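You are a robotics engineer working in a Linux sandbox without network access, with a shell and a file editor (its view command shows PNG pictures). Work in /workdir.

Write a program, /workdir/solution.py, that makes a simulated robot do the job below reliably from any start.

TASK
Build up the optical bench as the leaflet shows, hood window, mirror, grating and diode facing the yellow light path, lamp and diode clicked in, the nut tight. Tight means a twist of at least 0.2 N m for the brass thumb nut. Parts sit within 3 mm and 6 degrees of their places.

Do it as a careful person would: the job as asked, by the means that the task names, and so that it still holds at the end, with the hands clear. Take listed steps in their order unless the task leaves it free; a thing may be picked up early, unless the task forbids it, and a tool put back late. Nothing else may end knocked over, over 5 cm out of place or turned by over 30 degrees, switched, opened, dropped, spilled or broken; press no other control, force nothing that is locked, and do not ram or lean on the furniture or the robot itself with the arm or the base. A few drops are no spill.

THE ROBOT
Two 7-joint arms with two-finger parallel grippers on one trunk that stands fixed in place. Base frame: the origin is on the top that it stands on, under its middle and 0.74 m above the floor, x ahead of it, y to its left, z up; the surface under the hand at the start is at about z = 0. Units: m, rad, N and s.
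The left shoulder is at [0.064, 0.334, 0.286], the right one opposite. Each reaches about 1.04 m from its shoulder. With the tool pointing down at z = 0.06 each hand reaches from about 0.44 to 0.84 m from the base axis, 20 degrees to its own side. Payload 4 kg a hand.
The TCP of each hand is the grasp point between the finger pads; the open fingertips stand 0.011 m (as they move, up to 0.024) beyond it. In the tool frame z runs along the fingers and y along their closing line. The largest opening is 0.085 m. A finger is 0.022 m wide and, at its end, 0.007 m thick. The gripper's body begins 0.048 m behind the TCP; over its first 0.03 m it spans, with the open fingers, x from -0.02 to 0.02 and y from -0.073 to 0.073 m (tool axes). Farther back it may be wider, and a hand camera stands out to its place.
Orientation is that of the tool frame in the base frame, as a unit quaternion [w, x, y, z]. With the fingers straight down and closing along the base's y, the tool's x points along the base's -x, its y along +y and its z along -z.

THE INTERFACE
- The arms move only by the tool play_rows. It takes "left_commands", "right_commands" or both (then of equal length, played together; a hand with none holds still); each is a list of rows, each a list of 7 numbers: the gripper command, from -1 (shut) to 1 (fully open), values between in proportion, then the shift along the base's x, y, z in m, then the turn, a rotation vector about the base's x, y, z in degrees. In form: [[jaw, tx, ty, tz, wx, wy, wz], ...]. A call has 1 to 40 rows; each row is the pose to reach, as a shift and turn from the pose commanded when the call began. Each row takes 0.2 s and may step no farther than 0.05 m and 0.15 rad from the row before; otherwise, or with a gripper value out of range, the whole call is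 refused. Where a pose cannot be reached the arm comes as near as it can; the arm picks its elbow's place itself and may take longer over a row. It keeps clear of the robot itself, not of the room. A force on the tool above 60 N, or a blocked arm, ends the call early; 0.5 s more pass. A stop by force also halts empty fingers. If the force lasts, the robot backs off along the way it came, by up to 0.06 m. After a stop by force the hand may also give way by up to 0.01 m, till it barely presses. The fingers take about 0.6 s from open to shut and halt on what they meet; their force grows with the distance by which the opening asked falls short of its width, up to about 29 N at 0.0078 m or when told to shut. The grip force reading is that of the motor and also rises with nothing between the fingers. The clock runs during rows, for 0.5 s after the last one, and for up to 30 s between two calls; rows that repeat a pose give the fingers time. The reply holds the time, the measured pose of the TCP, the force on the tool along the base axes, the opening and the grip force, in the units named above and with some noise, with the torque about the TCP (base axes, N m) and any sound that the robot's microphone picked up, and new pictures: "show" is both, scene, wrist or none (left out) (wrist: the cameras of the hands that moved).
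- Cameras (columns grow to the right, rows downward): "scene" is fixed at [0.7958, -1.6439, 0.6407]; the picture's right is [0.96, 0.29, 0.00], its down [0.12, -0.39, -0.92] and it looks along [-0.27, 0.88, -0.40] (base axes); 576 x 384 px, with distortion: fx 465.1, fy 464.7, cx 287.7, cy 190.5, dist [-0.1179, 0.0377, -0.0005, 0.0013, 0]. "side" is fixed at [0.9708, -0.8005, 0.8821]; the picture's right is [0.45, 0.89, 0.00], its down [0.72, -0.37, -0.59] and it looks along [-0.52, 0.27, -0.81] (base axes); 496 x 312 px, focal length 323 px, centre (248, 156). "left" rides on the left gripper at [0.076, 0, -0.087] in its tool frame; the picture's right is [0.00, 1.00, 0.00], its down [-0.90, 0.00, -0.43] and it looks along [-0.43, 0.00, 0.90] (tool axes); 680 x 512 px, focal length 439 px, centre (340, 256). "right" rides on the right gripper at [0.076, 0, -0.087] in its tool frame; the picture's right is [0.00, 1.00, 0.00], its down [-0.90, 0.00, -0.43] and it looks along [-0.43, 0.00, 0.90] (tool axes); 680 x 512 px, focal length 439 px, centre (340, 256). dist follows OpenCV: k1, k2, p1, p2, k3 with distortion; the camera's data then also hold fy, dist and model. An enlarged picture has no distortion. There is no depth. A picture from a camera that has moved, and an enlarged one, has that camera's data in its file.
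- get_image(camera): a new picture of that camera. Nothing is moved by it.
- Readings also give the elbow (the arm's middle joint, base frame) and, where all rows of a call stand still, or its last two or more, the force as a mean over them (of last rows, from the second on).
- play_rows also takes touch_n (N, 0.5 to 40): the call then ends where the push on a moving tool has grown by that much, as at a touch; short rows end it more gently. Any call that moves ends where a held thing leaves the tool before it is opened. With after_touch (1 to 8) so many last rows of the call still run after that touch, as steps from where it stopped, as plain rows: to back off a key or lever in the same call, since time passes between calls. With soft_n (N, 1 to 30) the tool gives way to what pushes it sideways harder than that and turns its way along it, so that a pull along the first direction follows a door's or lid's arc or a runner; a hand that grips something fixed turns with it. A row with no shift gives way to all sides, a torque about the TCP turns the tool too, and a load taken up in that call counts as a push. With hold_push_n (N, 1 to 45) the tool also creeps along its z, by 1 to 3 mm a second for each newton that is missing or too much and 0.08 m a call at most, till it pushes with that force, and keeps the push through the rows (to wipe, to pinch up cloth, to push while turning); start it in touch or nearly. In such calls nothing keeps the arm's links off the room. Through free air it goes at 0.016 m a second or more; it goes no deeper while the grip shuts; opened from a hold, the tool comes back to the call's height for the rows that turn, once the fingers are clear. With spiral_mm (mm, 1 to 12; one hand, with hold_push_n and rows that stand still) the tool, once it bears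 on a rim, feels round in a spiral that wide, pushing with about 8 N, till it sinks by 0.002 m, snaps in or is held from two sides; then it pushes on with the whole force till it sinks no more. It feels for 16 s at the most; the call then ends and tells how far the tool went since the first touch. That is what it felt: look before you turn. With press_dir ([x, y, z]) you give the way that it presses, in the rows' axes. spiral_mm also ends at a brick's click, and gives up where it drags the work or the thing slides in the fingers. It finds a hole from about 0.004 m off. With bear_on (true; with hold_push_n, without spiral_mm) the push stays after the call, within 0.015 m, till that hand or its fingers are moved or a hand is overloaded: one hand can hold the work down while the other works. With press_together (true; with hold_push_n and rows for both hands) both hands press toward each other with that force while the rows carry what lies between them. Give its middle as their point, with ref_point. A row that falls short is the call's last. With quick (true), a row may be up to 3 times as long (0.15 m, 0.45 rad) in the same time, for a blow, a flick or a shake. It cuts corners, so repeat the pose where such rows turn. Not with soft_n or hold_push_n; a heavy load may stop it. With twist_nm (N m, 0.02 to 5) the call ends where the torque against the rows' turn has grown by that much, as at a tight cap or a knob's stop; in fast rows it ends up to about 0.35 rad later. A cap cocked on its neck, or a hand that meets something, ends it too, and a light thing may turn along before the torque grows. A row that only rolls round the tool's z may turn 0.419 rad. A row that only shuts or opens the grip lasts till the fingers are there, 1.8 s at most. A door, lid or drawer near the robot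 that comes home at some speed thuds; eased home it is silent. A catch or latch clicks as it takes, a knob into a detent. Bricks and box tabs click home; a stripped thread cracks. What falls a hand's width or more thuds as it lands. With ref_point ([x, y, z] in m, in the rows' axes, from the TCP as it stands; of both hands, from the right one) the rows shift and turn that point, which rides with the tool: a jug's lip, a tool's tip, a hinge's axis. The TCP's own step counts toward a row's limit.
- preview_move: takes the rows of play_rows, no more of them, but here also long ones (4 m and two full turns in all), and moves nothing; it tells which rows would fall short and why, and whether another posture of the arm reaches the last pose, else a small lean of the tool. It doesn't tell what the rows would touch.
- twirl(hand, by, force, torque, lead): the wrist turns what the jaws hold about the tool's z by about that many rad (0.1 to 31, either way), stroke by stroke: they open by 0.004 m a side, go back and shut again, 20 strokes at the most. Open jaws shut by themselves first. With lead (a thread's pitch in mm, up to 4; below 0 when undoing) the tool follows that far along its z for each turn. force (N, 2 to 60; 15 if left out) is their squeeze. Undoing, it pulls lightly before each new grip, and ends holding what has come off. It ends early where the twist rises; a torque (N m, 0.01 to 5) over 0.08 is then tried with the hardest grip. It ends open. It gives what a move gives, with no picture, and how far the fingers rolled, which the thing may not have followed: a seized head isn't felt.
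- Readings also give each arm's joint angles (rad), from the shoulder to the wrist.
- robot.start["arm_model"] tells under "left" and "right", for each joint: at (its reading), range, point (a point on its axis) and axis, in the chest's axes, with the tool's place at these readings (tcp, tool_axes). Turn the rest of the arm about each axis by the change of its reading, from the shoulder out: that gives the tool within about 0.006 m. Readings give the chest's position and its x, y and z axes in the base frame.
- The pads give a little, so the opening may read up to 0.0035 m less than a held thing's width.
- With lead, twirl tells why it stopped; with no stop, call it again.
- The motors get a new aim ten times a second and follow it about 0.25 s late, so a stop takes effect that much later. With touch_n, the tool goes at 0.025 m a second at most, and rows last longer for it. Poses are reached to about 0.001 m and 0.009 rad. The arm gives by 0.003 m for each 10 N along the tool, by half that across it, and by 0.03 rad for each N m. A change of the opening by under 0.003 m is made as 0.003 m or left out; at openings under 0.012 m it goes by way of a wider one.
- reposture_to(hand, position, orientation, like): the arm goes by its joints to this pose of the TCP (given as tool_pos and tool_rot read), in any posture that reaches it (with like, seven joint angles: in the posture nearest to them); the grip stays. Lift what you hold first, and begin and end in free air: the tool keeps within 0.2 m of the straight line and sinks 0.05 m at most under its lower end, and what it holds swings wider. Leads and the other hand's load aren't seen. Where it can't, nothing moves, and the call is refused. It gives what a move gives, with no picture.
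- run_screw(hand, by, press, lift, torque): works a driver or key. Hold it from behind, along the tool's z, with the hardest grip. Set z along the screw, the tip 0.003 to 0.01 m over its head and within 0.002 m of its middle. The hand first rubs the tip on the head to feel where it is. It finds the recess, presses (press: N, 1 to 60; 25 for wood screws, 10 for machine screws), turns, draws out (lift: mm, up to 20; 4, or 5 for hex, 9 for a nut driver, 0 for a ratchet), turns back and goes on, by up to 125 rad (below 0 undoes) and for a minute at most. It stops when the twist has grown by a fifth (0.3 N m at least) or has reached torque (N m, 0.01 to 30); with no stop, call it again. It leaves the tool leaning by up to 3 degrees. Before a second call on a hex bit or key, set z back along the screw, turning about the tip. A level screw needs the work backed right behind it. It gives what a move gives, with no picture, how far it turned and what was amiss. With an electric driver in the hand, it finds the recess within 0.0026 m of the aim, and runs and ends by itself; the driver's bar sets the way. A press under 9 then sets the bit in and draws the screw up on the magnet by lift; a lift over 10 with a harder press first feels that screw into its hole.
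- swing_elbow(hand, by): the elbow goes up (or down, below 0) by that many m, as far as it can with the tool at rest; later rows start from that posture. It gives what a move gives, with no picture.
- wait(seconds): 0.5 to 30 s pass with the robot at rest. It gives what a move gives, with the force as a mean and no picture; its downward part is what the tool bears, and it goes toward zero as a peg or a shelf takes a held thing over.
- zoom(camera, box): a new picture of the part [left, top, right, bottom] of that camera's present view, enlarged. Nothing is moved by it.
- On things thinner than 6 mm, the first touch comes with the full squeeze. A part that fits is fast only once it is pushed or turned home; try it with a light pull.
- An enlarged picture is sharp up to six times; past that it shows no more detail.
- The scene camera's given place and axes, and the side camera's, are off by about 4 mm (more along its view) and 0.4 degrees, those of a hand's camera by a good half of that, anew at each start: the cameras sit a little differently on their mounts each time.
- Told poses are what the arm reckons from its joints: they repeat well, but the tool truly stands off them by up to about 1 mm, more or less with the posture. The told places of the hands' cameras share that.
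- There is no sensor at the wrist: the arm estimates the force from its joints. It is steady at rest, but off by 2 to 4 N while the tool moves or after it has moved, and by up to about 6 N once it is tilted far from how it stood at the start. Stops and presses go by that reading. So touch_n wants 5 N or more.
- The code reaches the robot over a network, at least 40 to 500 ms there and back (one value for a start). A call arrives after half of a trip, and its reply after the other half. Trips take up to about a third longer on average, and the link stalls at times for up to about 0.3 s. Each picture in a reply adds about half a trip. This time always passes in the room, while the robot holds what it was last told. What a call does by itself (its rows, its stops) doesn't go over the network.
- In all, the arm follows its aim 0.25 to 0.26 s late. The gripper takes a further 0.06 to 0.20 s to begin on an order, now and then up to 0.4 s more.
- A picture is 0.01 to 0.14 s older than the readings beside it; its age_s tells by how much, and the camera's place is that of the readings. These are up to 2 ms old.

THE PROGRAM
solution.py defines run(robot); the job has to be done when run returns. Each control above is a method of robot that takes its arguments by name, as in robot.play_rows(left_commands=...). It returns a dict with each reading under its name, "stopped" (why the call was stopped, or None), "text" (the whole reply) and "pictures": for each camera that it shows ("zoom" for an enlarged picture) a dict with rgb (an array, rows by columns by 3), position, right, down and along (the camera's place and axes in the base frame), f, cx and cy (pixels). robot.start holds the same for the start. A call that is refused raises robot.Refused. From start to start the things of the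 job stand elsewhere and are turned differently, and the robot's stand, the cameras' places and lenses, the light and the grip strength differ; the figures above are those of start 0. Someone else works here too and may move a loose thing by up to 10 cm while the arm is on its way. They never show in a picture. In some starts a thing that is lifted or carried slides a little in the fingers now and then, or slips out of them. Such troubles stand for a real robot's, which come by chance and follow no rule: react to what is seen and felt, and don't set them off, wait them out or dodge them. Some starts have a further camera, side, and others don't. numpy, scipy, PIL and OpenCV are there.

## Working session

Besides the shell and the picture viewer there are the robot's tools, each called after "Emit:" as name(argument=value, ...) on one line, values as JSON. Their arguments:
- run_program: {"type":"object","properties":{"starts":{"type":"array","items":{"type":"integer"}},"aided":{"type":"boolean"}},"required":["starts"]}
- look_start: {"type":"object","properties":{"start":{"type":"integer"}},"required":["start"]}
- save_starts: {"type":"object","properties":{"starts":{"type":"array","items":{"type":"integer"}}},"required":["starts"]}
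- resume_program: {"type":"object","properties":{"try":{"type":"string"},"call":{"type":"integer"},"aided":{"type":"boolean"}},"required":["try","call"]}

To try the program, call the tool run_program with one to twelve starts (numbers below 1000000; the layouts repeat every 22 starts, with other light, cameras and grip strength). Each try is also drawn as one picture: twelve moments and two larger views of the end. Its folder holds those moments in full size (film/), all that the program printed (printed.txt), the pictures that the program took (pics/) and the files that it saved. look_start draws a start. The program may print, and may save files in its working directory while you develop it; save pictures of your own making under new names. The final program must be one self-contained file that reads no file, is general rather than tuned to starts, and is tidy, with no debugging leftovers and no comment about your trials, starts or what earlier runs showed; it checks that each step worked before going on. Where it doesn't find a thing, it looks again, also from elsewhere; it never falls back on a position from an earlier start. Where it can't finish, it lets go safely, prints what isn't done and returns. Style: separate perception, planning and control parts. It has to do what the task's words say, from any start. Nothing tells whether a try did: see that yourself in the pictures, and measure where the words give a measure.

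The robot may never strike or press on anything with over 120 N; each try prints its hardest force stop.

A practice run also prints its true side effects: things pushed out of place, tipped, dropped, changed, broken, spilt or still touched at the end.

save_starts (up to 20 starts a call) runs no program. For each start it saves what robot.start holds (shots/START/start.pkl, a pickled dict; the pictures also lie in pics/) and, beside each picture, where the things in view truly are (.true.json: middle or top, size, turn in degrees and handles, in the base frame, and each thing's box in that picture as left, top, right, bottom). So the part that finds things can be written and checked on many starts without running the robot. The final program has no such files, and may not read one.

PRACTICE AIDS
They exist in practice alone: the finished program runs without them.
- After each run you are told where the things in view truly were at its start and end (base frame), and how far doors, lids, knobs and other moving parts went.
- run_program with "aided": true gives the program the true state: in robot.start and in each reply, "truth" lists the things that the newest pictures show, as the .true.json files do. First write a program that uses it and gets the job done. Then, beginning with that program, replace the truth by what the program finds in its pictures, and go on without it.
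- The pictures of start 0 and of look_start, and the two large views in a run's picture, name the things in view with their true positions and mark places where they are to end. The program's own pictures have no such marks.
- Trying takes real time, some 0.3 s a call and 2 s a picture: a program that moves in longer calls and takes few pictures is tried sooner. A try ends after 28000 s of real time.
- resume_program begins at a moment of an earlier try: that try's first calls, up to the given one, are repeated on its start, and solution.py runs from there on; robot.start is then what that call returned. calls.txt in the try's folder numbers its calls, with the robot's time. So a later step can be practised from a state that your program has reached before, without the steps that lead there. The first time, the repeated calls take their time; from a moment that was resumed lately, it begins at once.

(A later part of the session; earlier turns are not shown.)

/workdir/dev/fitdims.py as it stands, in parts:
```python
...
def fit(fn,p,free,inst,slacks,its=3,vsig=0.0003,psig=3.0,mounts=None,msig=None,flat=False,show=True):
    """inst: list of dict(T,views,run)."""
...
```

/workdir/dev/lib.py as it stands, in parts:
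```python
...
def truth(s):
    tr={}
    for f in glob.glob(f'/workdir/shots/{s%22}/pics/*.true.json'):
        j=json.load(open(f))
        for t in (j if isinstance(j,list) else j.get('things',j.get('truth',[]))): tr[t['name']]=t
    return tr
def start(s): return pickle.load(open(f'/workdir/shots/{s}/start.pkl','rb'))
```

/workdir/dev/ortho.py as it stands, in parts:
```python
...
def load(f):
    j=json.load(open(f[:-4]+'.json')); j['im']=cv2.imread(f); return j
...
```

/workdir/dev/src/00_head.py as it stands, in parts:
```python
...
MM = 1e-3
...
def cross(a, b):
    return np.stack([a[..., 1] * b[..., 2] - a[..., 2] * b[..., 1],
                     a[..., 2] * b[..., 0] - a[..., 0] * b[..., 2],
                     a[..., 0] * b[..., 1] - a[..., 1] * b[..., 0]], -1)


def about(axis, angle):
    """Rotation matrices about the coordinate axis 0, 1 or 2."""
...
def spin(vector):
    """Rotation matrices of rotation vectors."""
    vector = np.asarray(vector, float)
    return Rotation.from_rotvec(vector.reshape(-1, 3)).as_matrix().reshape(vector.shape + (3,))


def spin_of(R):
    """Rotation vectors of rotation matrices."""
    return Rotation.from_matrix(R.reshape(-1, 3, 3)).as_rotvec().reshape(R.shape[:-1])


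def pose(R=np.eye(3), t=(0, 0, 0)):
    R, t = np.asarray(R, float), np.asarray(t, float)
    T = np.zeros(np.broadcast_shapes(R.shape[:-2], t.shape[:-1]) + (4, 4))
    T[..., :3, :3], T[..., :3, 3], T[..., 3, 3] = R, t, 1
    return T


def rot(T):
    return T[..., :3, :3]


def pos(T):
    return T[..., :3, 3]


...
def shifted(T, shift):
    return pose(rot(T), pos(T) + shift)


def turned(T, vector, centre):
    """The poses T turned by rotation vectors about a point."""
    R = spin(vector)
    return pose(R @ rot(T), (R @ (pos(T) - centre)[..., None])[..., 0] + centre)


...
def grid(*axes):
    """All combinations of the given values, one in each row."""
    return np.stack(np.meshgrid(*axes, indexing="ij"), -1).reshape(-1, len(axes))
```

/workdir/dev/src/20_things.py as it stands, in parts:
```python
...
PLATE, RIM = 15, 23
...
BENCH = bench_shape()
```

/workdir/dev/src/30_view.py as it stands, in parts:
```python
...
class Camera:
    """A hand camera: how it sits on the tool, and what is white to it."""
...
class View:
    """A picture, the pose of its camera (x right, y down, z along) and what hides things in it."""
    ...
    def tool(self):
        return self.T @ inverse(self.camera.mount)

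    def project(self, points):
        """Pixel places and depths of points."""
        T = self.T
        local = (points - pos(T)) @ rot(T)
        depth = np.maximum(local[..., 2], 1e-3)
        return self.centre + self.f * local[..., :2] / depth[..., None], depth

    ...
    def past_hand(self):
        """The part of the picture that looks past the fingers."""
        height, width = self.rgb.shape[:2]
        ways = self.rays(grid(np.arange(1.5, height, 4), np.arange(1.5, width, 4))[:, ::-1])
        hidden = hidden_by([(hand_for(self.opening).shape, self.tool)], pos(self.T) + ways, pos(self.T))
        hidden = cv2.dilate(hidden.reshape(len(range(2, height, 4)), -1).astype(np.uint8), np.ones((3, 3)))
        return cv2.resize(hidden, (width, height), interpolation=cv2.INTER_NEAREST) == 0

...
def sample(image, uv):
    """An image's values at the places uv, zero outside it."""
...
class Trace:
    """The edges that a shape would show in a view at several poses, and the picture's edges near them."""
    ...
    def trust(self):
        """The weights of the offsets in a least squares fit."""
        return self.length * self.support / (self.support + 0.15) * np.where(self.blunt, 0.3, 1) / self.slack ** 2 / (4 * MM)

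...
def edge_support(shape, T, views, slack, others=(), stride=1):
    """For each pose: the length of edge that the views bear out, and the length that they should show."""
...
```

```bash
cd /workdir && cat dev/src/40_limb.py dev/src/50_arm.py dev/x5.py dev/lib.py dev/build.py
```

```text
# ======================================================================================
# Planning
# ======================================================================================

class Limb:
    """The geometry of one arm; the left one is the mirror image of the right one."""

    LOW = np.array([-3.054, -2.199, -3.054, 0.035, -3.054, -2.042, -3.054])
    HIGH = np.array([3.054, 2.199, 3.054, 2.53, 3.054, 2.042, 3.054])
    AXES = ((2, 1), (1, 1), (2, -1), (1, 1), (2, -1), (1, 1), (2, -1))
    LINKS = np.array([[0.06, -0.33, 0.2858], [0, -0.0054, 0], [0, -0.0064, 0.2104], [0, 0.0064, 0.2104],
                      [0, 0.0064, 0.2084], [0, 0.0002, 0.1059], [0, 0.0002, 0.1675]])
    UPPER, FORE, FLANGE, WRIST = 0.4208, 0.3143, 0.142, 0.3095
    SWIVELS = np.radians([-54, -36, -18, 0, 18, 36, 54])

    def __init__(self, side):
        self.mirror = np.array([1.0, 1.0 if side == "right" else -1.0, 1.0])
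        self.shoulder = self.LINKS[0] * self.mirror

    def chain(self, q):
        """The joints' places and axes, and the tool's pose."""
        R, place = np.eye(3), np.zeros(np.shape(q)[:-1] + (3,))
        places, axes = [], []
        for k, (link, (axis, sign)) in enumerate(zip(self.LINKS, self.AXES)):
            place = place + R @ link
            R = R @ about(axis, sign * q[..., k])
            places.append(place * self.mirror)
            axes.append(sign * R[..., axis] * self.mirror * self.mirror[1])
        tool = pose(R * (-1, -1, 1) * np.outer(self.mirror, self.mirror), (place + self.FLANGE * R[..., 2]) * self.mirror)
        return np.stack(places, -2), np.stack(axes, -2), tool

    def tool(self, q):
        return self.chain(q)[2]

    def balls(self, q):
        """Balls that cover the upper arm and the forearm: centres, radii."""
        places = self.chain(q)[0]
        shoulder, elbow, wrist = places[..., 0:1, :], places[..., 3:4, :], places[..., 5:6, :]
        upper, fore = np.linspace(0, 1, 7)[:, None], np.linspace(0, 1, 6)[1:, None]
        return (np.concatenate([shoulder + upper * (elbow - shoulder), elbow + fore * (wrist - elbow)], -2),
                np.array([0.07] + [0.06] * 5 + [0.07] + [0.052] * 5))

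    def postures(self, T):
        """Joint angles that nearly reach the tool poses, for several elbow places and both wrist turns."""
        R = rot(T) * np.outer(self.mirror, self.mirror)
        wrist = pos(T) * self.mirror - self.WRIST * R[..., 2] - self.LINKS[0]
        span, way = np.linalg.norm(wrist, axis=-1), unit(wrist)
        bend = np.arccos(np.clip((span ** 2 - self.UPPER ** 2 - self.FORE ** 2) / (2 * self.UPPER * self.FORE), -1, 1))
        ahead = (self.UPPER ** 2 - self.FORE ** 2 + span ** 2) / (2 * span)
        aside = unit(cross(Z, way))
        out = (np.cos(self.SWIVELS)[:, None] * cross(way, aside)[..., None, :]
               + np.sin(self.SWIVELS)[:, None] * aside[..., None, :])
        elbow = (ahead[..., None] * way)[..., None, :] + np.sqrt(np.maximum(self.UPPER ** 2 - ahead ** 2, 0))[..., None, None] * out
        upper, fore = unit(elbow), wrist[..., None, :] - elbow
        q1, q2 = np.arctan2(upper[..., 1], upper[..., 0]), np.arccos(np.clip(upper[..., 2], -1, 1))
        base = about(2, q1) @ about(1, q2)
        fore = np.einsum("...ji,...j->...i", base, fore)
        q3, q4 = -np.arctan2(fore[..., 1], fore[..., 0]), np.broadcast_to(bend[..., None], q1.shape)
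        W = transposed(base @ about(2, -q3) @ about(1, q4)) @ (R * (-1, -1, 1))[..., None, :, :]
        back = np.cos(q3) < 0
        q1, q2, q3 = q1 - back * np.pi * np.sign(q1), np.where(back, -q2, q2), q3 - back * np.pi * np.sign(q3)
        return np.concatenate([np.stack([
            q1, q2, q3, q4, -np.arctan2(turn * W[..., 1, 2], turn * W[..., 0, 2]), turn * np.arccos(np.clip(W[..., 2, 2], -1, 1)),
            -np.arctan2(turn * W[..., 2, 1], -turn * W[..., 2, 0])], -1) for turn in (1, -1)], -2)

    def strain(self, q):
        """How awkward postures are; infinite near joint limits and singular postures."""
        room = np.minimum(q - self.LOW, self.HIGH - q) - (0.15, 0.15, 0.15, 0.06, 0.15, 0.1, 0.12)
        room = np.minimum(room.min(-1), np.minimum(q[..., 3] - 0.35, np.abs(q[..., 5]) - 0.12))
        cost = (0.3 * q[..., 2] ** 2 + 0.03 * q[..., 4] ** 2 + 0.1 * (q[..., 5] < 0)
                + 8 * np.maximum(0.3 - room, 0) ** 2)
        return np.where(room > 0, cost, np.inf)

    def settle(self, q, T, turn_weight=0.3, rounds=4):
        """The postures near q that reach the tool poses; with no turn weight, only their places."""
        for _ in range(rounds):
            places, axes, tool = self.chain(q)
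            J = np.concatenate([cross(axes, pos(tool)[..., None, :] - places), turn_weight * axes], -1)
            miss = np.concatenate([pos(T) - pos(tool), turn_weight * spin_of(rot(T) @ transposed(rot(tool)))], -1)
            step = (J @ np.linalg.solve(transposed(J) @ J + 2e-4 * np.eye(6), miss[..., None]))[..., 0]
            q = np.clip(q + np.clip(step, -0.3, 0.3), self.LOW + 0.03, self.HIGH - 0.03)
        return q


# ======================================================================================
# Control
# ======================================================================================

class Trouble(Exception):
    """A step did not work out; the job looks again and retries."""


class Arm:
    """One arm with its gripper and camera."""

    def __init__(self, robot, side):
        self.robot, self.side, self.limb = robot, side, Limb(side)
        self.camera = Camera(robot.start["pictures"][side])
        self.note(robot.start)
        self.asked = self.opening

    def note(self, reply):
        w, *xyz = reply[self.side + "_tool_rot"]
        self.T = pose(Rotation.from_quat([*xyz, w]).as_matrix(), reply[self.side + "_tool_pos"])
        self.q = np.array(reply[self.side + "_joint angles"])
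        self.force = np.array(reply[self.side + "_contact_force"])
        self.opening = reply[self.side + "_grip_width"]
        self.reply = reply
        return reply

    def play(self, poses, **options):
        """Goes through the tool poses, one for each row."""
        poses = np.asarray(poses)
        rows = np.column_stack([np.full(len(poses), np.clip(2 * self.asked / Hand.WIDEST - 1, -1, 1)), pos(poses) - pos(self.T),
                                np.degrees(spin_of(rot(poses) @ rot(self.T).T))])
        return self.note(self.robot.play_rows(**{self.side + "_commands": rows.tolist()}, **options))

    def move(self, T, step=0.02, **options):
        """Goes straight to a tool pose; tells whether it got there without a stop."""
        rows = max(np.linalg.norm(pos(T) - pos(self.T)) / step, angle_between(rot(T), rot(self.T)) / 0.08)
        rows = int(np.clip(np.ceil(rows), 1, 39))
        return not self.play(blend(self.T, T, np.append(np.arange(1, rows + 1) / rows, 1)), **options)["stopped"]

    def grip(self, opening):
        self.asked = opening
        self.play([self.T] * 3)

    def follow(self, postures):
        """Goes by the joints from posture to posture."""
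        for q in postures:
            T = self.limb.tool(q)
            *xyz, w = Rotation.from_matrix(rot(T)).as_quat().tolist()
            try:
                reply = self.robot.reposture_to(hand=self.side, position=pos(T).tolist(), orientation=[w, *xyz], like=q.tolist())
            except self.robot.Refused as refusal:
                raise Trouble(f"the arm refused a move ({refusal})") from None
            if self.note(reply)["stopped"]:
                raise Trouble(f"a move was stopped ({reply['stopped']})")

    def look(self, target=None, radius=0.0):
        """A picture from the hand, enlarged to a ball round the target if one is given."""
        camera = self.camera
        if target is None:
            picture = self.robot.get_image(camera=self.side)["pictures"][self.side]
        else:
            reach = radius * camera.f / np.linalg.norm(target - pos(self.T @ camera.mount))
            half = camera.size / camera.size[1] * np.clip(reach, camera.size[1] / 12, camera.size[1] / 2)
            middle = np.clip(camera.pixels(self.T, target[None])[0][0], half, camera.size - half)
            box = np.concatenate([middle - half, middle + half]).round().astype(int)
            picture = self.robot.zoom(camera=self.side, box=box.tolist())["pictures"]["zoom"]
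        return camera.view(picture, self.T, self.opening)
import pickle,time
def run(robot):
    t0=time.time()
    b=[t for t in robot.start['truth'] if t['name']=='optical bench'][0]; c=np.array([*b['centre'][:2],0])
    side='left' if c[1]>0 else 'right'
    arm=Arm(robot,side); idle=Arm(robot,'left' if side=='right' else 'right'); L=arm.limb
    views=[arm.camera.view(robot.start['pictures'][side],arm.T,arm.opening)]
    way=(pos(idle.T)-idle.limb.shoulder)*idle.limb.mirror
    idle.move(shifted(idle.T,(0,0,max(0,.36-idle.T[2,3]))),.04)
    idle.follow([np.array([np.arctan2(way[1],way[0]),-0.1,0,1.05,0,1.75,idle.q[6]])])
    arm.move(shifted(arm.T,(0,0,max(0,.36-arm.T[2,3]))),.04)
    rng=np.random.default_rng(0); n=3000
    a=rng.uniform(-np.pi,np.pi,(3,n)); lean=rng.uniform(0,.7,n)
    R=spin(heading(a[0])*lean[:,None])@about(2,a[1])@np.diag([-1.,1,-1])
    T=pose(R,c+heading(a[2])*.42*np.sqrt(rng.uniform(0,1,(n,1)))+(0,0,.335))
    Q=L.postures(T); st=L.strain(Q)
    far=np.linalg.norm(L.chain(Q)[0][...,5,:2]-idle.limb.shoulder[:2],axis=-1)>.45
    st[~far]=np.inf
    ok=st.min(1)<.6; T,Q,st=T[ok],Q[ok],st[ok]
    cells=grid(np.arange(-.52,.53,.04),np.arange(-.52,.53,.04),[.02]); cells=cells[np.hypot(*cells[:,:2].T)<.52]; w=1+4*(np.hypot(*cells[:,:2].T)<.11); 
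    nrm=unit(np.array([1,1*L.mirror[1],0])) if c[0]>.3 else X
    w=w*(cells@nrm>-.2)*(cells@nrm<.3); cells=cells+c
    uv,ins=arm.camera.pixels(T,cells); ins&=views[0].past_hand[np.clip(uv[...,1],0,511).astype(int),np.clip(uv[...,0],0,679).astype(int)]
    d=pos(T@arm.camera.mount)[:,None]-cells; dist=np.linalg.norm(d,axis=-1); d/=dist[...,None]
    val=ins*w*np.minimum(1,(.55/dist)**3)
    nov=np.ones(val.shape); cnt=np.ones(len(cells))
    for k in range(9):
        trav=np.abs(Q-arm.q).max(-1); cost=st+.1*trav; j=cost.argmin(1)
        gain=(val*nov*cnt).sum(1); i=np.argmax(gain*(1-.5*cost.min(1)))
        q=L.settle(Q[i,j[i]],T[i]); t=time.time(); ck=arm.reply['clock']
        s=np.linspace(0,1,81)[1:,None]
        path=L.settle(arm.q+s*(q-arm.q),pose(t=pos(arm.T)+s*(pos(T[i])-pos(arm.T))+np.sin(np.pi*s)*.04*Z),0); path[-1]=q
        P=np.concatenate([arm.T[None],L.tool(path)]); st_=np.maximum(np.linalg.norm(np.diff(pos(P),axis=0),axis=1)/.045,angle_between(rot(P[1:]),rot(P[:-1]))/.135)
        cum=np.r_[0,np.cumsum(st_)]; n_=int(np.ceil(cum[-1]*1.1)); idx=np.searchsorted(cum,np.linspace(0,cum[-1],n_+1)[1:]-1e-9); rows=P[idx]
        q0=arm.q.copy()
        R_=np.column_stack([np.ones(len(rows)),pos(rows)-pos(arm.T),np.degrees(spin_of(rot(rows)@rot(arm.T).T))])
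        txt=''
        if len(rows)<=40:
            txt=robot.preview_move(**{side+'_commands':R_.tolist()})
            if k==0: print(txt.keys())
            txt=txt['text']
            try: r=arm.play(rows)
            except robot.Refused as e: print('REF',e); r={'stopped':'ref'}
            print(k,len(rows),'%.1fs'%(arm.reply['clock']-ck),'dq %.2f'%np.abs(q-q0).max(),'min q6 %.2f'%np.abs(path[:,5]).min(),'dev',(arm.q-q).round(1)[[0,2,4,6]],'miss %.1f'%(1000*np.linalg.norm(pos(arm.T)-pos(T[i]))),r['stopped'] or '',txt[:150].replace('\n','|') if k<1 or 'short' in txt else '')
        if np.abs(arm.q-q).max()>.4:
            try: arm.follow([q])
            except Trouble as e: print(e,arm.q.round(2),q.round(2),idle.q.round(2))
        views.append(arm.look())

        seen=val[i]>0; cnt[seen]*=1-.45*np.minimum(val[i,seen],1)
        nov[:,seen]=np.minimum(nov[:,seen],np.minimum(1,((d[:,seen]-d[i,seen])**2).sum(-1)/.3))
    pickle.dump(dict(side=side,f=arm.camera.f,shift=arm.camera.shift,turn=arm.camera.turn,views=[dict(rgb=v.rgb,f=v.f,cx=v.centre[0]+.5,cy=v.centre[1]+.5,told=v.told,opening=v.opening) for v in views]),open('survey.pkl','wb'))
    print(time.time()-t0,time.strftime("%X"))
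import glob,json,pickle,os,sys,time
for _f in sorted(glob.glob('/workdir/dev/src/*.py')): exec(compile(open(_f).read(),_f,'exec'))
np.set_printoptions(precision=3,suppress=True,linewidth=180)
NAMES=dict(bench='optical bench',lens='red lens holder',slit='brass slit plate',mirror='blue mirror holder',grating='green grating holder',cell='flow cell',hood='lamp hood',diode='diode board',lamp='deuterium lamp',nut='brass thumb nut')
def truth(s):
    tr={}
    for f in glob.glob(f'/workdir/shots/{s%22}/pics/*.true.json'):
        j=json.load(open(f))
        for t in (j if isinstance(j,list) else j.get('things',j.get('truth',[]))): tr[t['name']]=t
    return tr
def start(s): return pickle.load(open(f'/workdir/shots/{s}/start.pkl','rb'))
import glob,sys
src=''.join(open(f).read() for f in sorted(glob.glob('/workdir/dev/src/*.py')))
extra=''.join('\n\n'+open(f).read() for f in sys.argv[1:])
open('/workdir/solution.py','w').write(src+extra)
```

```bash
cd /workdir && ls runs && cat dev/mont.py && python3 -c "
exec(open('dev/lib.py').read())
tr=truth(0)
for k,v in tr.items(): print(k,{a:b for a,b in v.items() if a!='name'})
" | cut -c1-420; ls shots/0 shots/0/pics; ls runs/008_start0
```

```text
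003_start16
004_start3
005_start1
005_start3
005_start4
006_start3
006_start4
006_start6
007_start0
008_start0
009_start1
009_start2
009_start3
009_start4
009_start5
009_start6
010_start10
010_start11
010_start12
010_start13
010_start14
010_start15
010_start16
010_start17
010_start5
010_start7
010_start8
010_start9
import sys,cv2,numpy as np
def mont(files,out,cols=3,w=None,label=True):
    ims=[cv2.imread(f) if isinstance(f,str) else f for f in files]
    if w is None: w=ims[0].shape[1]
    h=int(round(ims[0].shape[0]*w/ims[0].shape[1]))
    o=[]
    for f,im in zip(files,ims):
        im=cv2.resize(im,(w,h),interpolation=cv2.INTER_AREA if w<im.shape[1] else cv2.INTER_CUBIC)
        if label and isinstance(f,str): cv2.putText(im,f.split('/')[-1][:-4],(3,14),0,0.5,(255,0,255),1)
        o.append(im)
    while len(o)%cols: o.append(np.zeros_like(o[0]))
    cv2.imwrite(out,np.vstack([np.hstack(o[i:i+cols]) for i in range(0,len(o),cols)]))
if __name__=='__main__':
    mont(sys.argv[4:],sys.argv[1],int(sys.argv[2]),int(sys.argv[3]) or None)
optical bench {'centre': [0.436, -0.565, 0.031], 'size': [0.23, 0.136, 0.062], 'yaw': -131.0, 'tilt': 0, 'foot_top_z': [0.0, 0.062]}
red lens holder {'centre': [0.202, -0.372, 0.02], 'size': [0.014, 0.03, 0.04], 'yaw': 30.0, 'tilt': 0, 'foot_top_z': [0.0, 0.04]}
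brass slit plate {'centre': [0.358, -0.349, 0.028], 'size': [0.006, 0.032, 0.04], 'yaw': 37.0, 'tilt': 0, 'foot_top_z': [0.008, 0.048]}
blue mirror holder {'centre': [0.639, -0.631, 0.028], 'size': [0.015, 0.034, 0.04], 'yaw': -122.0, 'tilt': 0, 'foot_top_z': [0.008, 0.048]}
green grating holder {'centre': [0.655, -0.697, 0.028], 'size': [0.019, 0.034, 0.04], 'yaw': -136.0, 'tilt': 0, 'foot_top_z': [0.008, 0.048]}
flow cell {'centre': [0.741, -0.692, 0.025], 'size': [0.03, 0.053, 0.034], 'yaw': 47.0, 'tilt': 0, 'foot_top_z': [0.008, 0.042]}
lamp hood {'centre': [0.289, -0.245, 0.041], 'size': [0.052, 0.046, 0.066], 'yaw': 131.0, 'tilt': 0, 'foot_top_z': [0.008, 0.074], 'box': [0, 0, 60, 72]}
diode board {'centre': [0.601, -0.595, 0.01], 'size': [0.014, 0.03, 0.044], 'yaw': 131.0, 'tilt': 86, 'foot_top_z': [0.0, 0.019]}
deuterium lamp {'centre': [0.369, -0.425, 0.012], 'size': [0.026, 0.026, 0.056], 'yaw': -26.0, 'tilt': 94, 'foot_top_z': [-0.008, 0.032]}
brass thumb nut {'centre': [0.599, -0.729, 0.009], 'size': [0.026, 0.026, 0.015], 'yaw': 22.0, 'tilt': 11, 'foot_top_z': [-0.002, 0.02]}
scrap tray {'centre': [0.395, -0.143, 0.011], 'size': [0.09, 0.12, 0.022], 'yaw': -45.0, 'tilt': 0, 'foot_top_z': [0.0, 0.022], 'box': [103, 86, 296, 271]}
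pump leaflet {'centre': [0.422, 0.21, 0.133], 'size': [0.42, 0.193, 0.265], 'yaw': -45.0, 'tilt': 0, 'foot_top_z': [0.0, 0.265], 'box': [376, 47, 680, 512]}
lamp caddy {'centre': [0.306, -0.332, 0.009], 'size': [0.17, 0.13, 0.018], 'yaw': -53.0, 'tilt': 0, 'foot_top_z': [0.0, 0.018], 'box': [0, 43, 73, 133]}
steel head block {'centre': [0.16, 0.134, 0.023], 'size': [0.1, 0.034, 0.03], 'yaw': -45.0, 'tilt': 0, 'foot_top_z': [0.008, 0.038]}
wash housing {'centre': [0.197, 0.171, 0.015], 'size': [0.07, 0.034, 0.014], 'yaw': -45.0, 'tilt': 0, 'foot_top_z': [0.008, 0.022]}
clamp bar {'centre': [0.126, 0.1, 0.013], 'size': [0.07, 0.022, 0.009], 'yaw': -45.0, 'tilt': 0, 'foot_top_z': [0.008, 0.017]}
shots/0:
pics
start.pkl

shots/0/pics:
000_left.json
000_left.png
000_left.true.json
000_right.json
000_right.png
000_right.true.json
000_scene.json
000_scene.png
000_scene.true.json
000_side.json
000_side.png
000_side.true.json
calls.txt
film
film.png
pics
printed.txt
solution.py
survey.pkl
```

```bash
cd /workdir && cat > dev/data.py <<'E'
exec(open('/workdir/dev/lib.py').read())
def survey(s):
    f=sorted(glob.glob(f'/workdir/runs/0[01]?_start{s}/survey.pkl'))[-1]
    d=pickle.load(open(f,'rb'))
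    cam=Camera(d['views'][0]); cam.shift,cam.turn=d['shift'],d['turn']
    return d['side'],cam,[View(cam,v,v['told'],v['opening']) for v in d['views']]
def tile(imgs,cols,width,out):
    h=int(width*imgs[0].shape[0]/imgs[0].shape[1])
    ims=[cv2.resize(np.ascontiguousarray(i if i.ndim==3 else np.dstack([i]*3)).astype(np.uint8),(width,h),interpolation=cv2.INTER_AREA if i.shape[1]>width else cv2.INTER_NEAREST) for i in imgs]
    while len(ims)%cols: ims.append(np.zeros_like(ims[0]))
    cv2.imwrite(out,np.vstack([np.hstack(ims[i:i+cols]) for i in range(0,len(ims),cols)])[...,::-1])
E
python3 -c "
exec(open('dev/data.py').read())
side,cam,vs=survey(3)
tile([v.rgb for v in vs],4,480,'/tmp/a.png')
"
```

```text
(no output)
```

View /tmp/a.png

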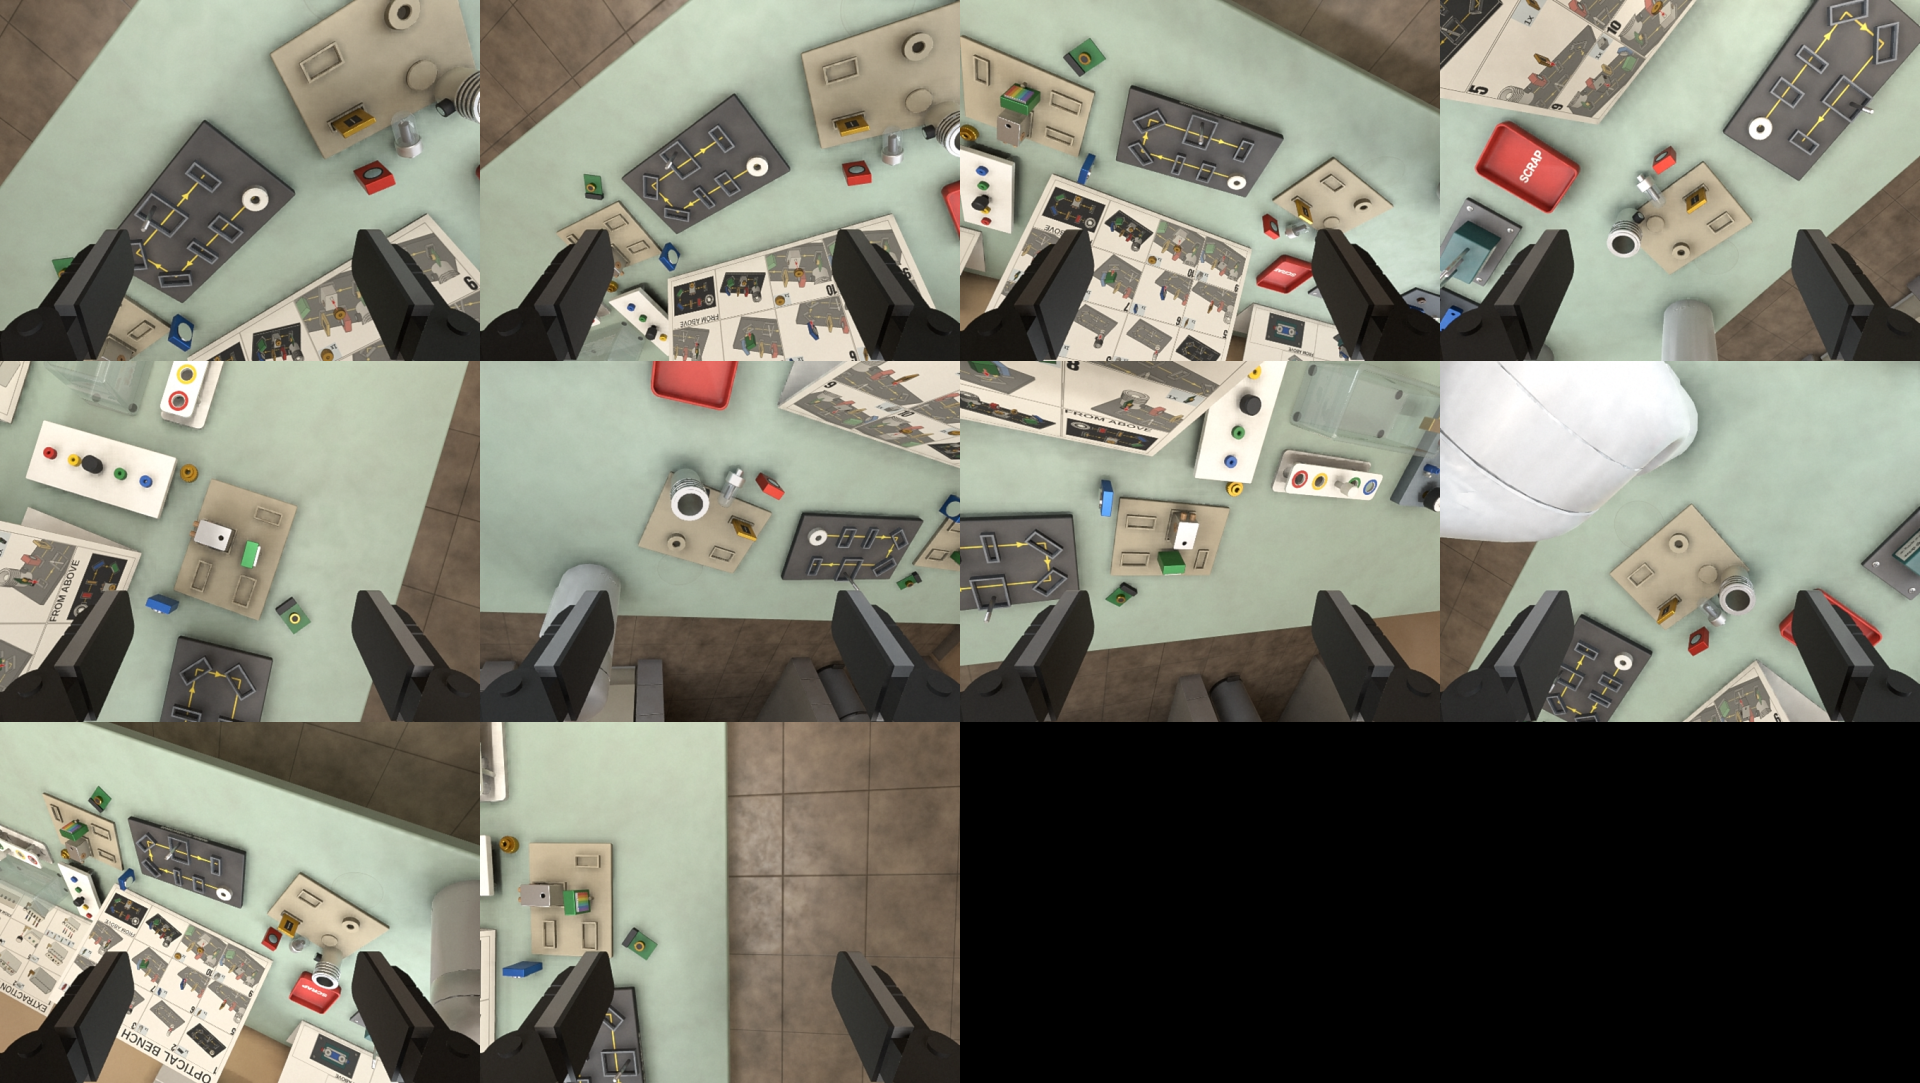

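```bash
cd /workdir && cat dev/fitdims.py | sed -n 1,80p; cat > dev/src/32_bench.py <<'E'


def overhead(view, image, cells, shape):
    """An image as seen from straight above on a grid of points, and where the view shows them."""
    uv, _ = view.project(cells)
    shown = sample(view.past_hand.astype(np.uint8), uv) > 0
    return sample(image, uv).reshape(shape + image.shape[2:]), shown.reshape(shape)


def best_rectangles(evidence, size, cell, count):
    """The likeliest places (x, y in cells, yaw) of a rectangle in a map that is 1 on it and -1 off it."""
    reach = int((np.hypot(*size) / 2 + 0.02) / cell)
    offsets = grid(*[np.arange(-reach, reach + 1) * cell] * 2)
    yaws, scores = np.radians(np.arange(0, 180, 4)), []
    for yaw in yaws:
        outside = (np.abs(offsets @ about(2, yaw)[:2, :2]) - np.array(size) / 2).max(1).reshape(2 * reach + 1, -1)
        template = np.where(outside < 0, np.where(outside > -0.016, 1, 0.4), -1.0 * (outside < 0.016))
        scores.append(cv2.filter2D(evidence.astype(np.float32), -1, template / np.abs(template).sum(),
                                   borderType=cv2.BORDER_CONSTANT))
    score, turn = np.max(scores, 0), np.argmax(scores, 0)
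    peaks = np.argwhere(score == ndimage.maximum_filter(score, reach))
    peaks = peaks[np.argsort(-score[tuple(peaks.T)])[:count]]
    return [(i, j, yaws[turn[i, j]]) for i, j in peaks if score[i, j] > 0.3]


FLAT = np.eye(6)[:, [0, 1, 5]]


def find_plate(shapes, size, views, evidence, cells, cell, count):
    """The best supported flat pose of each shape at the likeliest rectangles: (share of edges seen, pose)."""
    places = best_rectangles(evidence, size, cell, count)
    starts = np.array([pose(about(2, yaw + flip), cells[i, j] * (1, 1, 0)) for i, j, yaw in places for flip in (0, np.pi)])
    results = []
    for shape in shapes if places else ():
        T = fit(shape, starts, views, np.array([5, 4, 3, 2, 1.5, 1]) * MM, freedom=FLAT)
        found, due = edge_support(shape, T, views, 1.2 * MM)
        share = found / (due + 0.3 * shape.length @ shape.weight)
        results.append((share.max(), T[share.argmax()]))
    return results or [(0.0, None)] * len(shapes)


def find_bench(view):
    """The bench's pose if the view shows it: a dark grey plate with the right edges."""
    cell, eye, along = 4 * MM, pos(view.T), view.T[:3, 2]
    middle = eye - along * eye[2] / min(along[2], -0.5)
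    steps = np.arange(-0.6, 0.6, cell)
    cells = grid(middle[0] + steps, middle[1] + steps, [PLATE * MM])
    rgb, shown = overhead(view, cv2.medianBlur(view.rgb, 5), cells, (len(steps),) * 2)
    logs = np.log(rgb + 4.0)
    is_plate = (np.ptp(logs, axis=-1) < 0.2) & (rgb.max(-1) < 0.68 * np.percentile(view.rgb.max(-1), 80))
    (share, T), = find_plate([BENCH], (0.23, 0.136), [view], np.where(is_plate, 1, -1) * shown,
                             cells.reshape(len(steps), -1, 3), cell, 3)
    return share, T


def calibrate(camera, views, bench, slacks):
    """Finds the bench's pose together with the way that the camera really sits on the tool."""
    prior = np.diag(1 / np.array([1, 1, 1 * MM, 1] + [3 * MM] * 3 + [0.01] * 3) ** 2)
    for slack in slacks:
        state = np.concatenate([[0, 0, bench[2, 3], 0], pos(camera.error), spin_of(rot(camera.error))])
        H, pull = prior.copy(), -prior @ state
        for view in views:
            trace, eye = Trace(BENCH, bench[None], view, slack), view.T
            J = np.hstack([trace.push, cross(trace.points - pos(bench), trace.push)[:, 2:],
                           -trace.push @ rot(eye), -cross(trace.points - pos(eye), trace.push) @ rot(eye)])
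            weighted = 0.2 * trace.trust()[:, None] * J
            H, pull = H + weighted.T @ J, pull + weighted.T @ trace.offset
        step = np.linalg.solve(H, pull)
        bench = shifted(turned(bench, step[3] * Z, pos(bench)), step[:3])
        camera.error = camera.error @ pose(spin(step[7:]), step[4:7])
    return bench
E
cat > /tmp/t1.py <<'E'
exec(open('/workdir/dev/data.py').read())
for s in range(18):
    side,cam,vs=survey(s); tr=truth(s)['optical bench']
    t=time.time(); share,T=find_bench(vs[0]); t1=time.time()-t
    err=lambda T:(np.round(1000*(pos(T)[:2]-tr['centre'][:2]),1),round((np.degrees(np.arctan2(T[1,0],T[0,0]))-tr['yaw']+180)%360-180,1))
    e0=err(T)
    t=time.time()
    B=T
    for n in range(2,len(vs)+1): B=calibrate(cam,vs[:n],B,np.array([4,3,2,1] if n<5 else [1.5,.7])*MM)
    B=calibrate(cam,vs,B,np.array([.5,.5,.4])*MM)
    f,d=edge_support(BENCH,B[None],vs,.5*MM)
    print(s,'%.2f %.1fs'%(share,t1),*e0,'|',*err(B),'z %.2f'%(B[2,3]*1e3),pos(cam.error)*1e3,spin_of(rot(cam.error))*1e3,f/d,'%.1fs'%(time.time()-t))
    pickle.dump((cam.error,B),open(f'/tmp/cal{s}.pkl','wb'))
E
python3 /tmp/t1.py
```

```text
import sys; sys.path.insert(0,'/workdir/dev')
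from dims import *
import dims, pickle
np.set_printoptions(precision=2,suppress=True,linewidth=170)
def remount(v,m):
    if not hasattr(v,'T0'): v.T0=v.T.copy(); v.f0=v.f
    v.T=v.T0@pose(spin(m[3:6]),m[:3]); v.f=v.f0*(1+m[6])
def fit(fn,p,free,inst,slacks,its=3,vsig=0.0003,psig=3.0,mounts=None,msig=None,flat=False,show=True):
    """inst: list of dict(T,views,run)."""
    p=D(p); n=len(free)
    for I in inst: I.setdefault('dv',[np.zeros(3) for v in I['views']])
    runs=sorted(mounts) if msig is not None else []
    for sl in slacks:
      for _ in range(its):
        S=fn(p); dS=[]
        for k in free:
            for h in (1e-4,-1e-4):
                q=D(p); q[k]+=h; s=fn(q)
                if len(s.edge)==len(S.edge): break
            dS.append(((s.edge-S.edge)/h,(s.radius-S.radius)/h))
        N=n+7*len(runs)+sum(6+3*len(I['views']) for I in inst); H=np.zeros((N,N)); g=np.zeros(N); o=n+7*len(runs)
        K=(0.3e-3/sl)**2*3
        H[:n,:n]+=np.eye(n)*K/psig**2*7
        for r,run in enumerate(runs):
            k=np.arange(n+7*r,n+7*r+7); H[k,k]+=K/np.array(msig)**2; g[k]-=K/np.array(msig)**2*mounts[run]
        sc=[]
        for I in inst:
            T=I['T']; c=carry(T,S.middle[None])[0]; o0=o; o+=6; s=[]
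            for j,v in enumerate(I['views']):
                if mounts: remount(v,mounts[I['run']])
                Tv=shifted(T,I['dv'][j]); t=Trace(S,Tv[None],v,sl); loc=(t.points-pos(Tv))@rot(Tv)
                d=unit(loc-S.edge[t.index]); pl=t.push@rot(T)
                J=np.zeros((len(loc),N))
                for k in range(n): J[:,k]=dot(pl,dS[k][0][t.index]+dS[k][1][t.index,None]*d)
                J[:,o0:o0+3]=t.push; J[:,o0+3:o0+6]=cross(t.points-c,t.push); J[:,o:o+3]=t.push
                if runs:
                    m=n+7*runs.index(I['run']); a=t.points-pos(v.T); R=rot(v.T)
                    J[:,m:m+3]=-t.push@R; J[:,m+3:m+6]=-cross(a,t.push)@R; J[:,m+6]=dot(t.push,a-np.outer(a@R[:,2],R[:,2]))
                w=t.trust(); H+=J.T@(w[:,None]*J); g+=J.T@(w*t.offset)
                k=np.arange(o,o+3); lam=K/vsig**2; H[k,k]+=lam; g[k]-=lam*I['dv'][j]; o+=3
                s.append((t.length*t.support).sum()/t.length.sum())
            k=np.arange(o0,o0+6); H[k,k]+=np.array([1,1,1]+[S.reach**2]*3)*.3/sl**2
            if flat:
                k=np.array([o0+3,o0+4]); H[k,k]+=1e9; g[k]-=1e9*cross(Z,rot(T)[:,2])[:2]
            sc.append(np.mean(s))
        x=np.linalg.solve(H,g); o=n+7*len(runs)
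        for k in range(n): p[free[k]]+=x[k]
        for r,run in enumerate(runs): mounts[run]=mounts[run]+x[n+7*r:n+7*r+7]
        for I in inst:
            c=carry(I['T'],S.middle[None])[0]; I['T']=shifted(turned(I['T'],x[o+3:o+6],c),x[o:o+3]); o+=6
            for j in range(len(I['views'])): I['dv'][j]=I['dv'][j]+x[o:o+3]; o+=3
      if show: print(sl,np.round(sc,2))
    if show: print(','.join(f'{k}={round(float(v),2)}' for k,v in p.items()))
    return p
def sheet(S,inst,out,sl=.0003,cols=3,most=6):
    ims=[draw(S,shifted(I['T'],I['dv'][j]),v,sl) for I in inst for j,v in enumerate(I['views'])]
    ims=[ims[i] for i in np.unique(np.linspace(0,len(ims)-1,most).round().astype(int))]
    while len(ims)%cols: ims.append(ims[0]*0)
    cv2.imwrite(out,np.vstack([np.hstack(ims[i:i+cols]) for i in range(0,len(ims),cols)]))
if __name__=='__main__':
    inst=[]; mounts={}
    for run in ('004_start3','005_start3','006_start3','006_start6','006_start4'):
        V,tr=load_run(run); t=tr['optical bench']; T=pose(about(2,np.radians(t['yaw'])),[*t['centre'][:2],0]); st=run.split('_')[1]
        inst.append(dict(T=T,T0=T,run=st,views=[v for n,v in V.items() if 'bench' in n or 'optical' in n])); mounts[st]=np.zeros(7)
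    p=D(P0['bench'])
    ms=[.003]*3+[.01]*3+[.0001]
    p=fit(bench,p,['top'],inst,(.002,.001),mounts=mounts,msig=ms,flat=True)
    p=fit(bench,p,[k for k in p if k not in('lz','top','wall','xm','ym')],inst,(.0005,.0003,.0002),mounts=mounts,msig=ms,flat=True)
    pickle.dump((mounts,[I['T'] for I in inst]),open('/workdir/dev/mounts.pkl','wb'))
    for I in inst: print((pos(I['T'])-pos(I['T0']))*1000,np.degrees(spin_of(rot(I['T'])@rot(I['T0']).T)),np.abs(I['dv']).max(0)*1000)
    for k,m in mounts.items(): print(k,m*1000)
    sheet(bench(p),inst[:1],'/tmp/a.png',cols=2,most=4)
0 0.54 0.3s [-0.5  3.3] -0.2 | [-0.5 -0.3] -0.2 z -0.35 [-1.685 -2.565  5.084] [-3.796 -6.576 -3.407] [0.615] 1.1s
1 0.62 0.3s [ 1.  -0.3] 0.0 | [-0.4  0.2] 0.2 z -0.18 [ 0.352 -1.153 -0.615] [ 0.958  0.581 -2.281] [0.685] 0.9s
2 0.54 0.3s [-0.8  1.7] 0.4 | [0.1 0.4] 0.3 z -0.03 [-1.177  0.316 -0.914] [-1.115 -0.493  1.602] [0.564] 0.7s
3 0.51 0.3s [-1.9  1.9] -0.3 | [-0.6  0.4] 0.0 z 0.08 [-0.604 -0.545  2.184] [-3.916 -2.239  1.122] [0.633] 1.5s
4 0.55 0.3s [-0.3 -2. ] -0.7 | [-0.  -0.1] -0.3 z -0.20 [ 1.158  0.127 -0.412] [-1.887  2.256 -5.795] [0.552] 0.7s
5 0.61 0.4s [-1.7  0.5] 0.3 | [-0.4 -0.2] 0.3 z 0.04 [-0.082  1.075 -0.286] [-0.883 -1.553 -0.733] [0.733] 1.0s
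6 0.54 0.3s [-0.4  0.9] 0.0 | [0.1 0.3] 0.1 z -0.15 [-0.898 -1.156  1.169] [-2.904  1.139 -2.215] [0.596] 0.7s
7 0.54 0.3s [-0.1  1.1] -0.4 | [-0.8  1.2] -0.2 z -0.43 [-1.57  -1.289  2.962] [ 1.322  3.272 -1.537] [0.521] 1.2s
8 0.55 0.3s [2.6 2.1] 0.1 | [0.8 1.3] -0.1 z -0.03 [ 0.587 -2.847 -2.098] [-3.412 -3.619  2.927] [0.599] 0.7s
9 0.61 0.3s [-1.   2.5] -0.1 | [ 0.1 -0.6] -0.2 z -0.20 [-3.567 -1.277 -0.763] [-5.486  1.403  0.481] [0.678] 1.1s
10 0.61 0.4s [1.5 0.5] -0.4 | [-0.1  0.4] -0.4 z 0.10 [ 0.956 -0.841  0.858] [ 1.719 -3.102  0.16 ] [0.698] 0.7s
11 0.57 0.3s [ 4.3 -0. ] -0.4 | [0.3 0.5] -0.4 z 0.13 [-0.396 -1.323 -4.718] [3.527 1.399 0.338] [0.629] 0.8s
12 0.58 0.3s [-0.  -0.9] 0.3 | [0.3 0.6] 0.5 z -0.45 [ 0.031  0.997 -2.19 ] [ 1.6    3.35  -2.345] [0.697] 0.8s
13 0.59 0.3s [0.1 0.8] 0.6 | [ 0.1 -0.1] 0.3 z -0.92 [-0.021 -0.962 -1.408] [-1.547 -3.86   2.141] [0.612] 0.8s
14 0.52 0.3s [-2.8  1.1] 0.0 | [0.5 0.4] 0.2 z -0.95 [ 1.777 -2.799  4.74 ] [-10.623  -3.388  -4.104] [0.528] 0.7s
15 0.11 0.3s [ -5. -23.] -5.4 | [ -1.6 -11. ] -7.9 z -1.74 [ 1.565  0.615 -7.55 ] [-3.539  2.574  3.517] [0.148] 0.8s
16 0.53 0.3s [ 0.2 -1. ] 0.1 | [ 0.9 -0.9] -0.1 z -0.09 [ 2.2   -2.92   3.885] [-6.572 -6.898  0.709] [0.555] 0.8s
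17 0.58 0.3s [ 1.5 -2.5] -0.0 | [-0.1 -0.1] 0.1 z 0.11 [ 3.149 -0.487  1.718] [ 3.479 -2.995 -1.403] [0.631] 0.7s
```

```bash
cd /workdir && python3 -c "
exec(open('dev/data.py').read())
side,cam,vs=survey(15)
tile([v.rgb for v in vs],4,480,'/tmp/a.png')
for v in vs: print(round(find_bench(v)[0],2),end=' ')
print()
for s in range(18,22):
    st=start(s)
    for side in ('left','right'):
        p=st['pictures'][side]; cam=Camera(p); w,*xyz=st[side+'_tool_rot']; T=pose(Rotation.from_quat([*xyz,w]).as_matrix(),st[side+'_tool_pos'])
        print(s,side,round(find_bench(cam.view(p,T,.085))[0],2),end='; ')
"
```

```text
0.11 0.54 0.43 0.29 0.11 0.56 0.41 0.15 0.1 0.22 
18 left 0.03; 18 right 0.5; 19 left 0.02; 19 right 0.52; 20 left 0.0; 20 right 0.49; 21 left 0.0; 21 right 0.53; 
```

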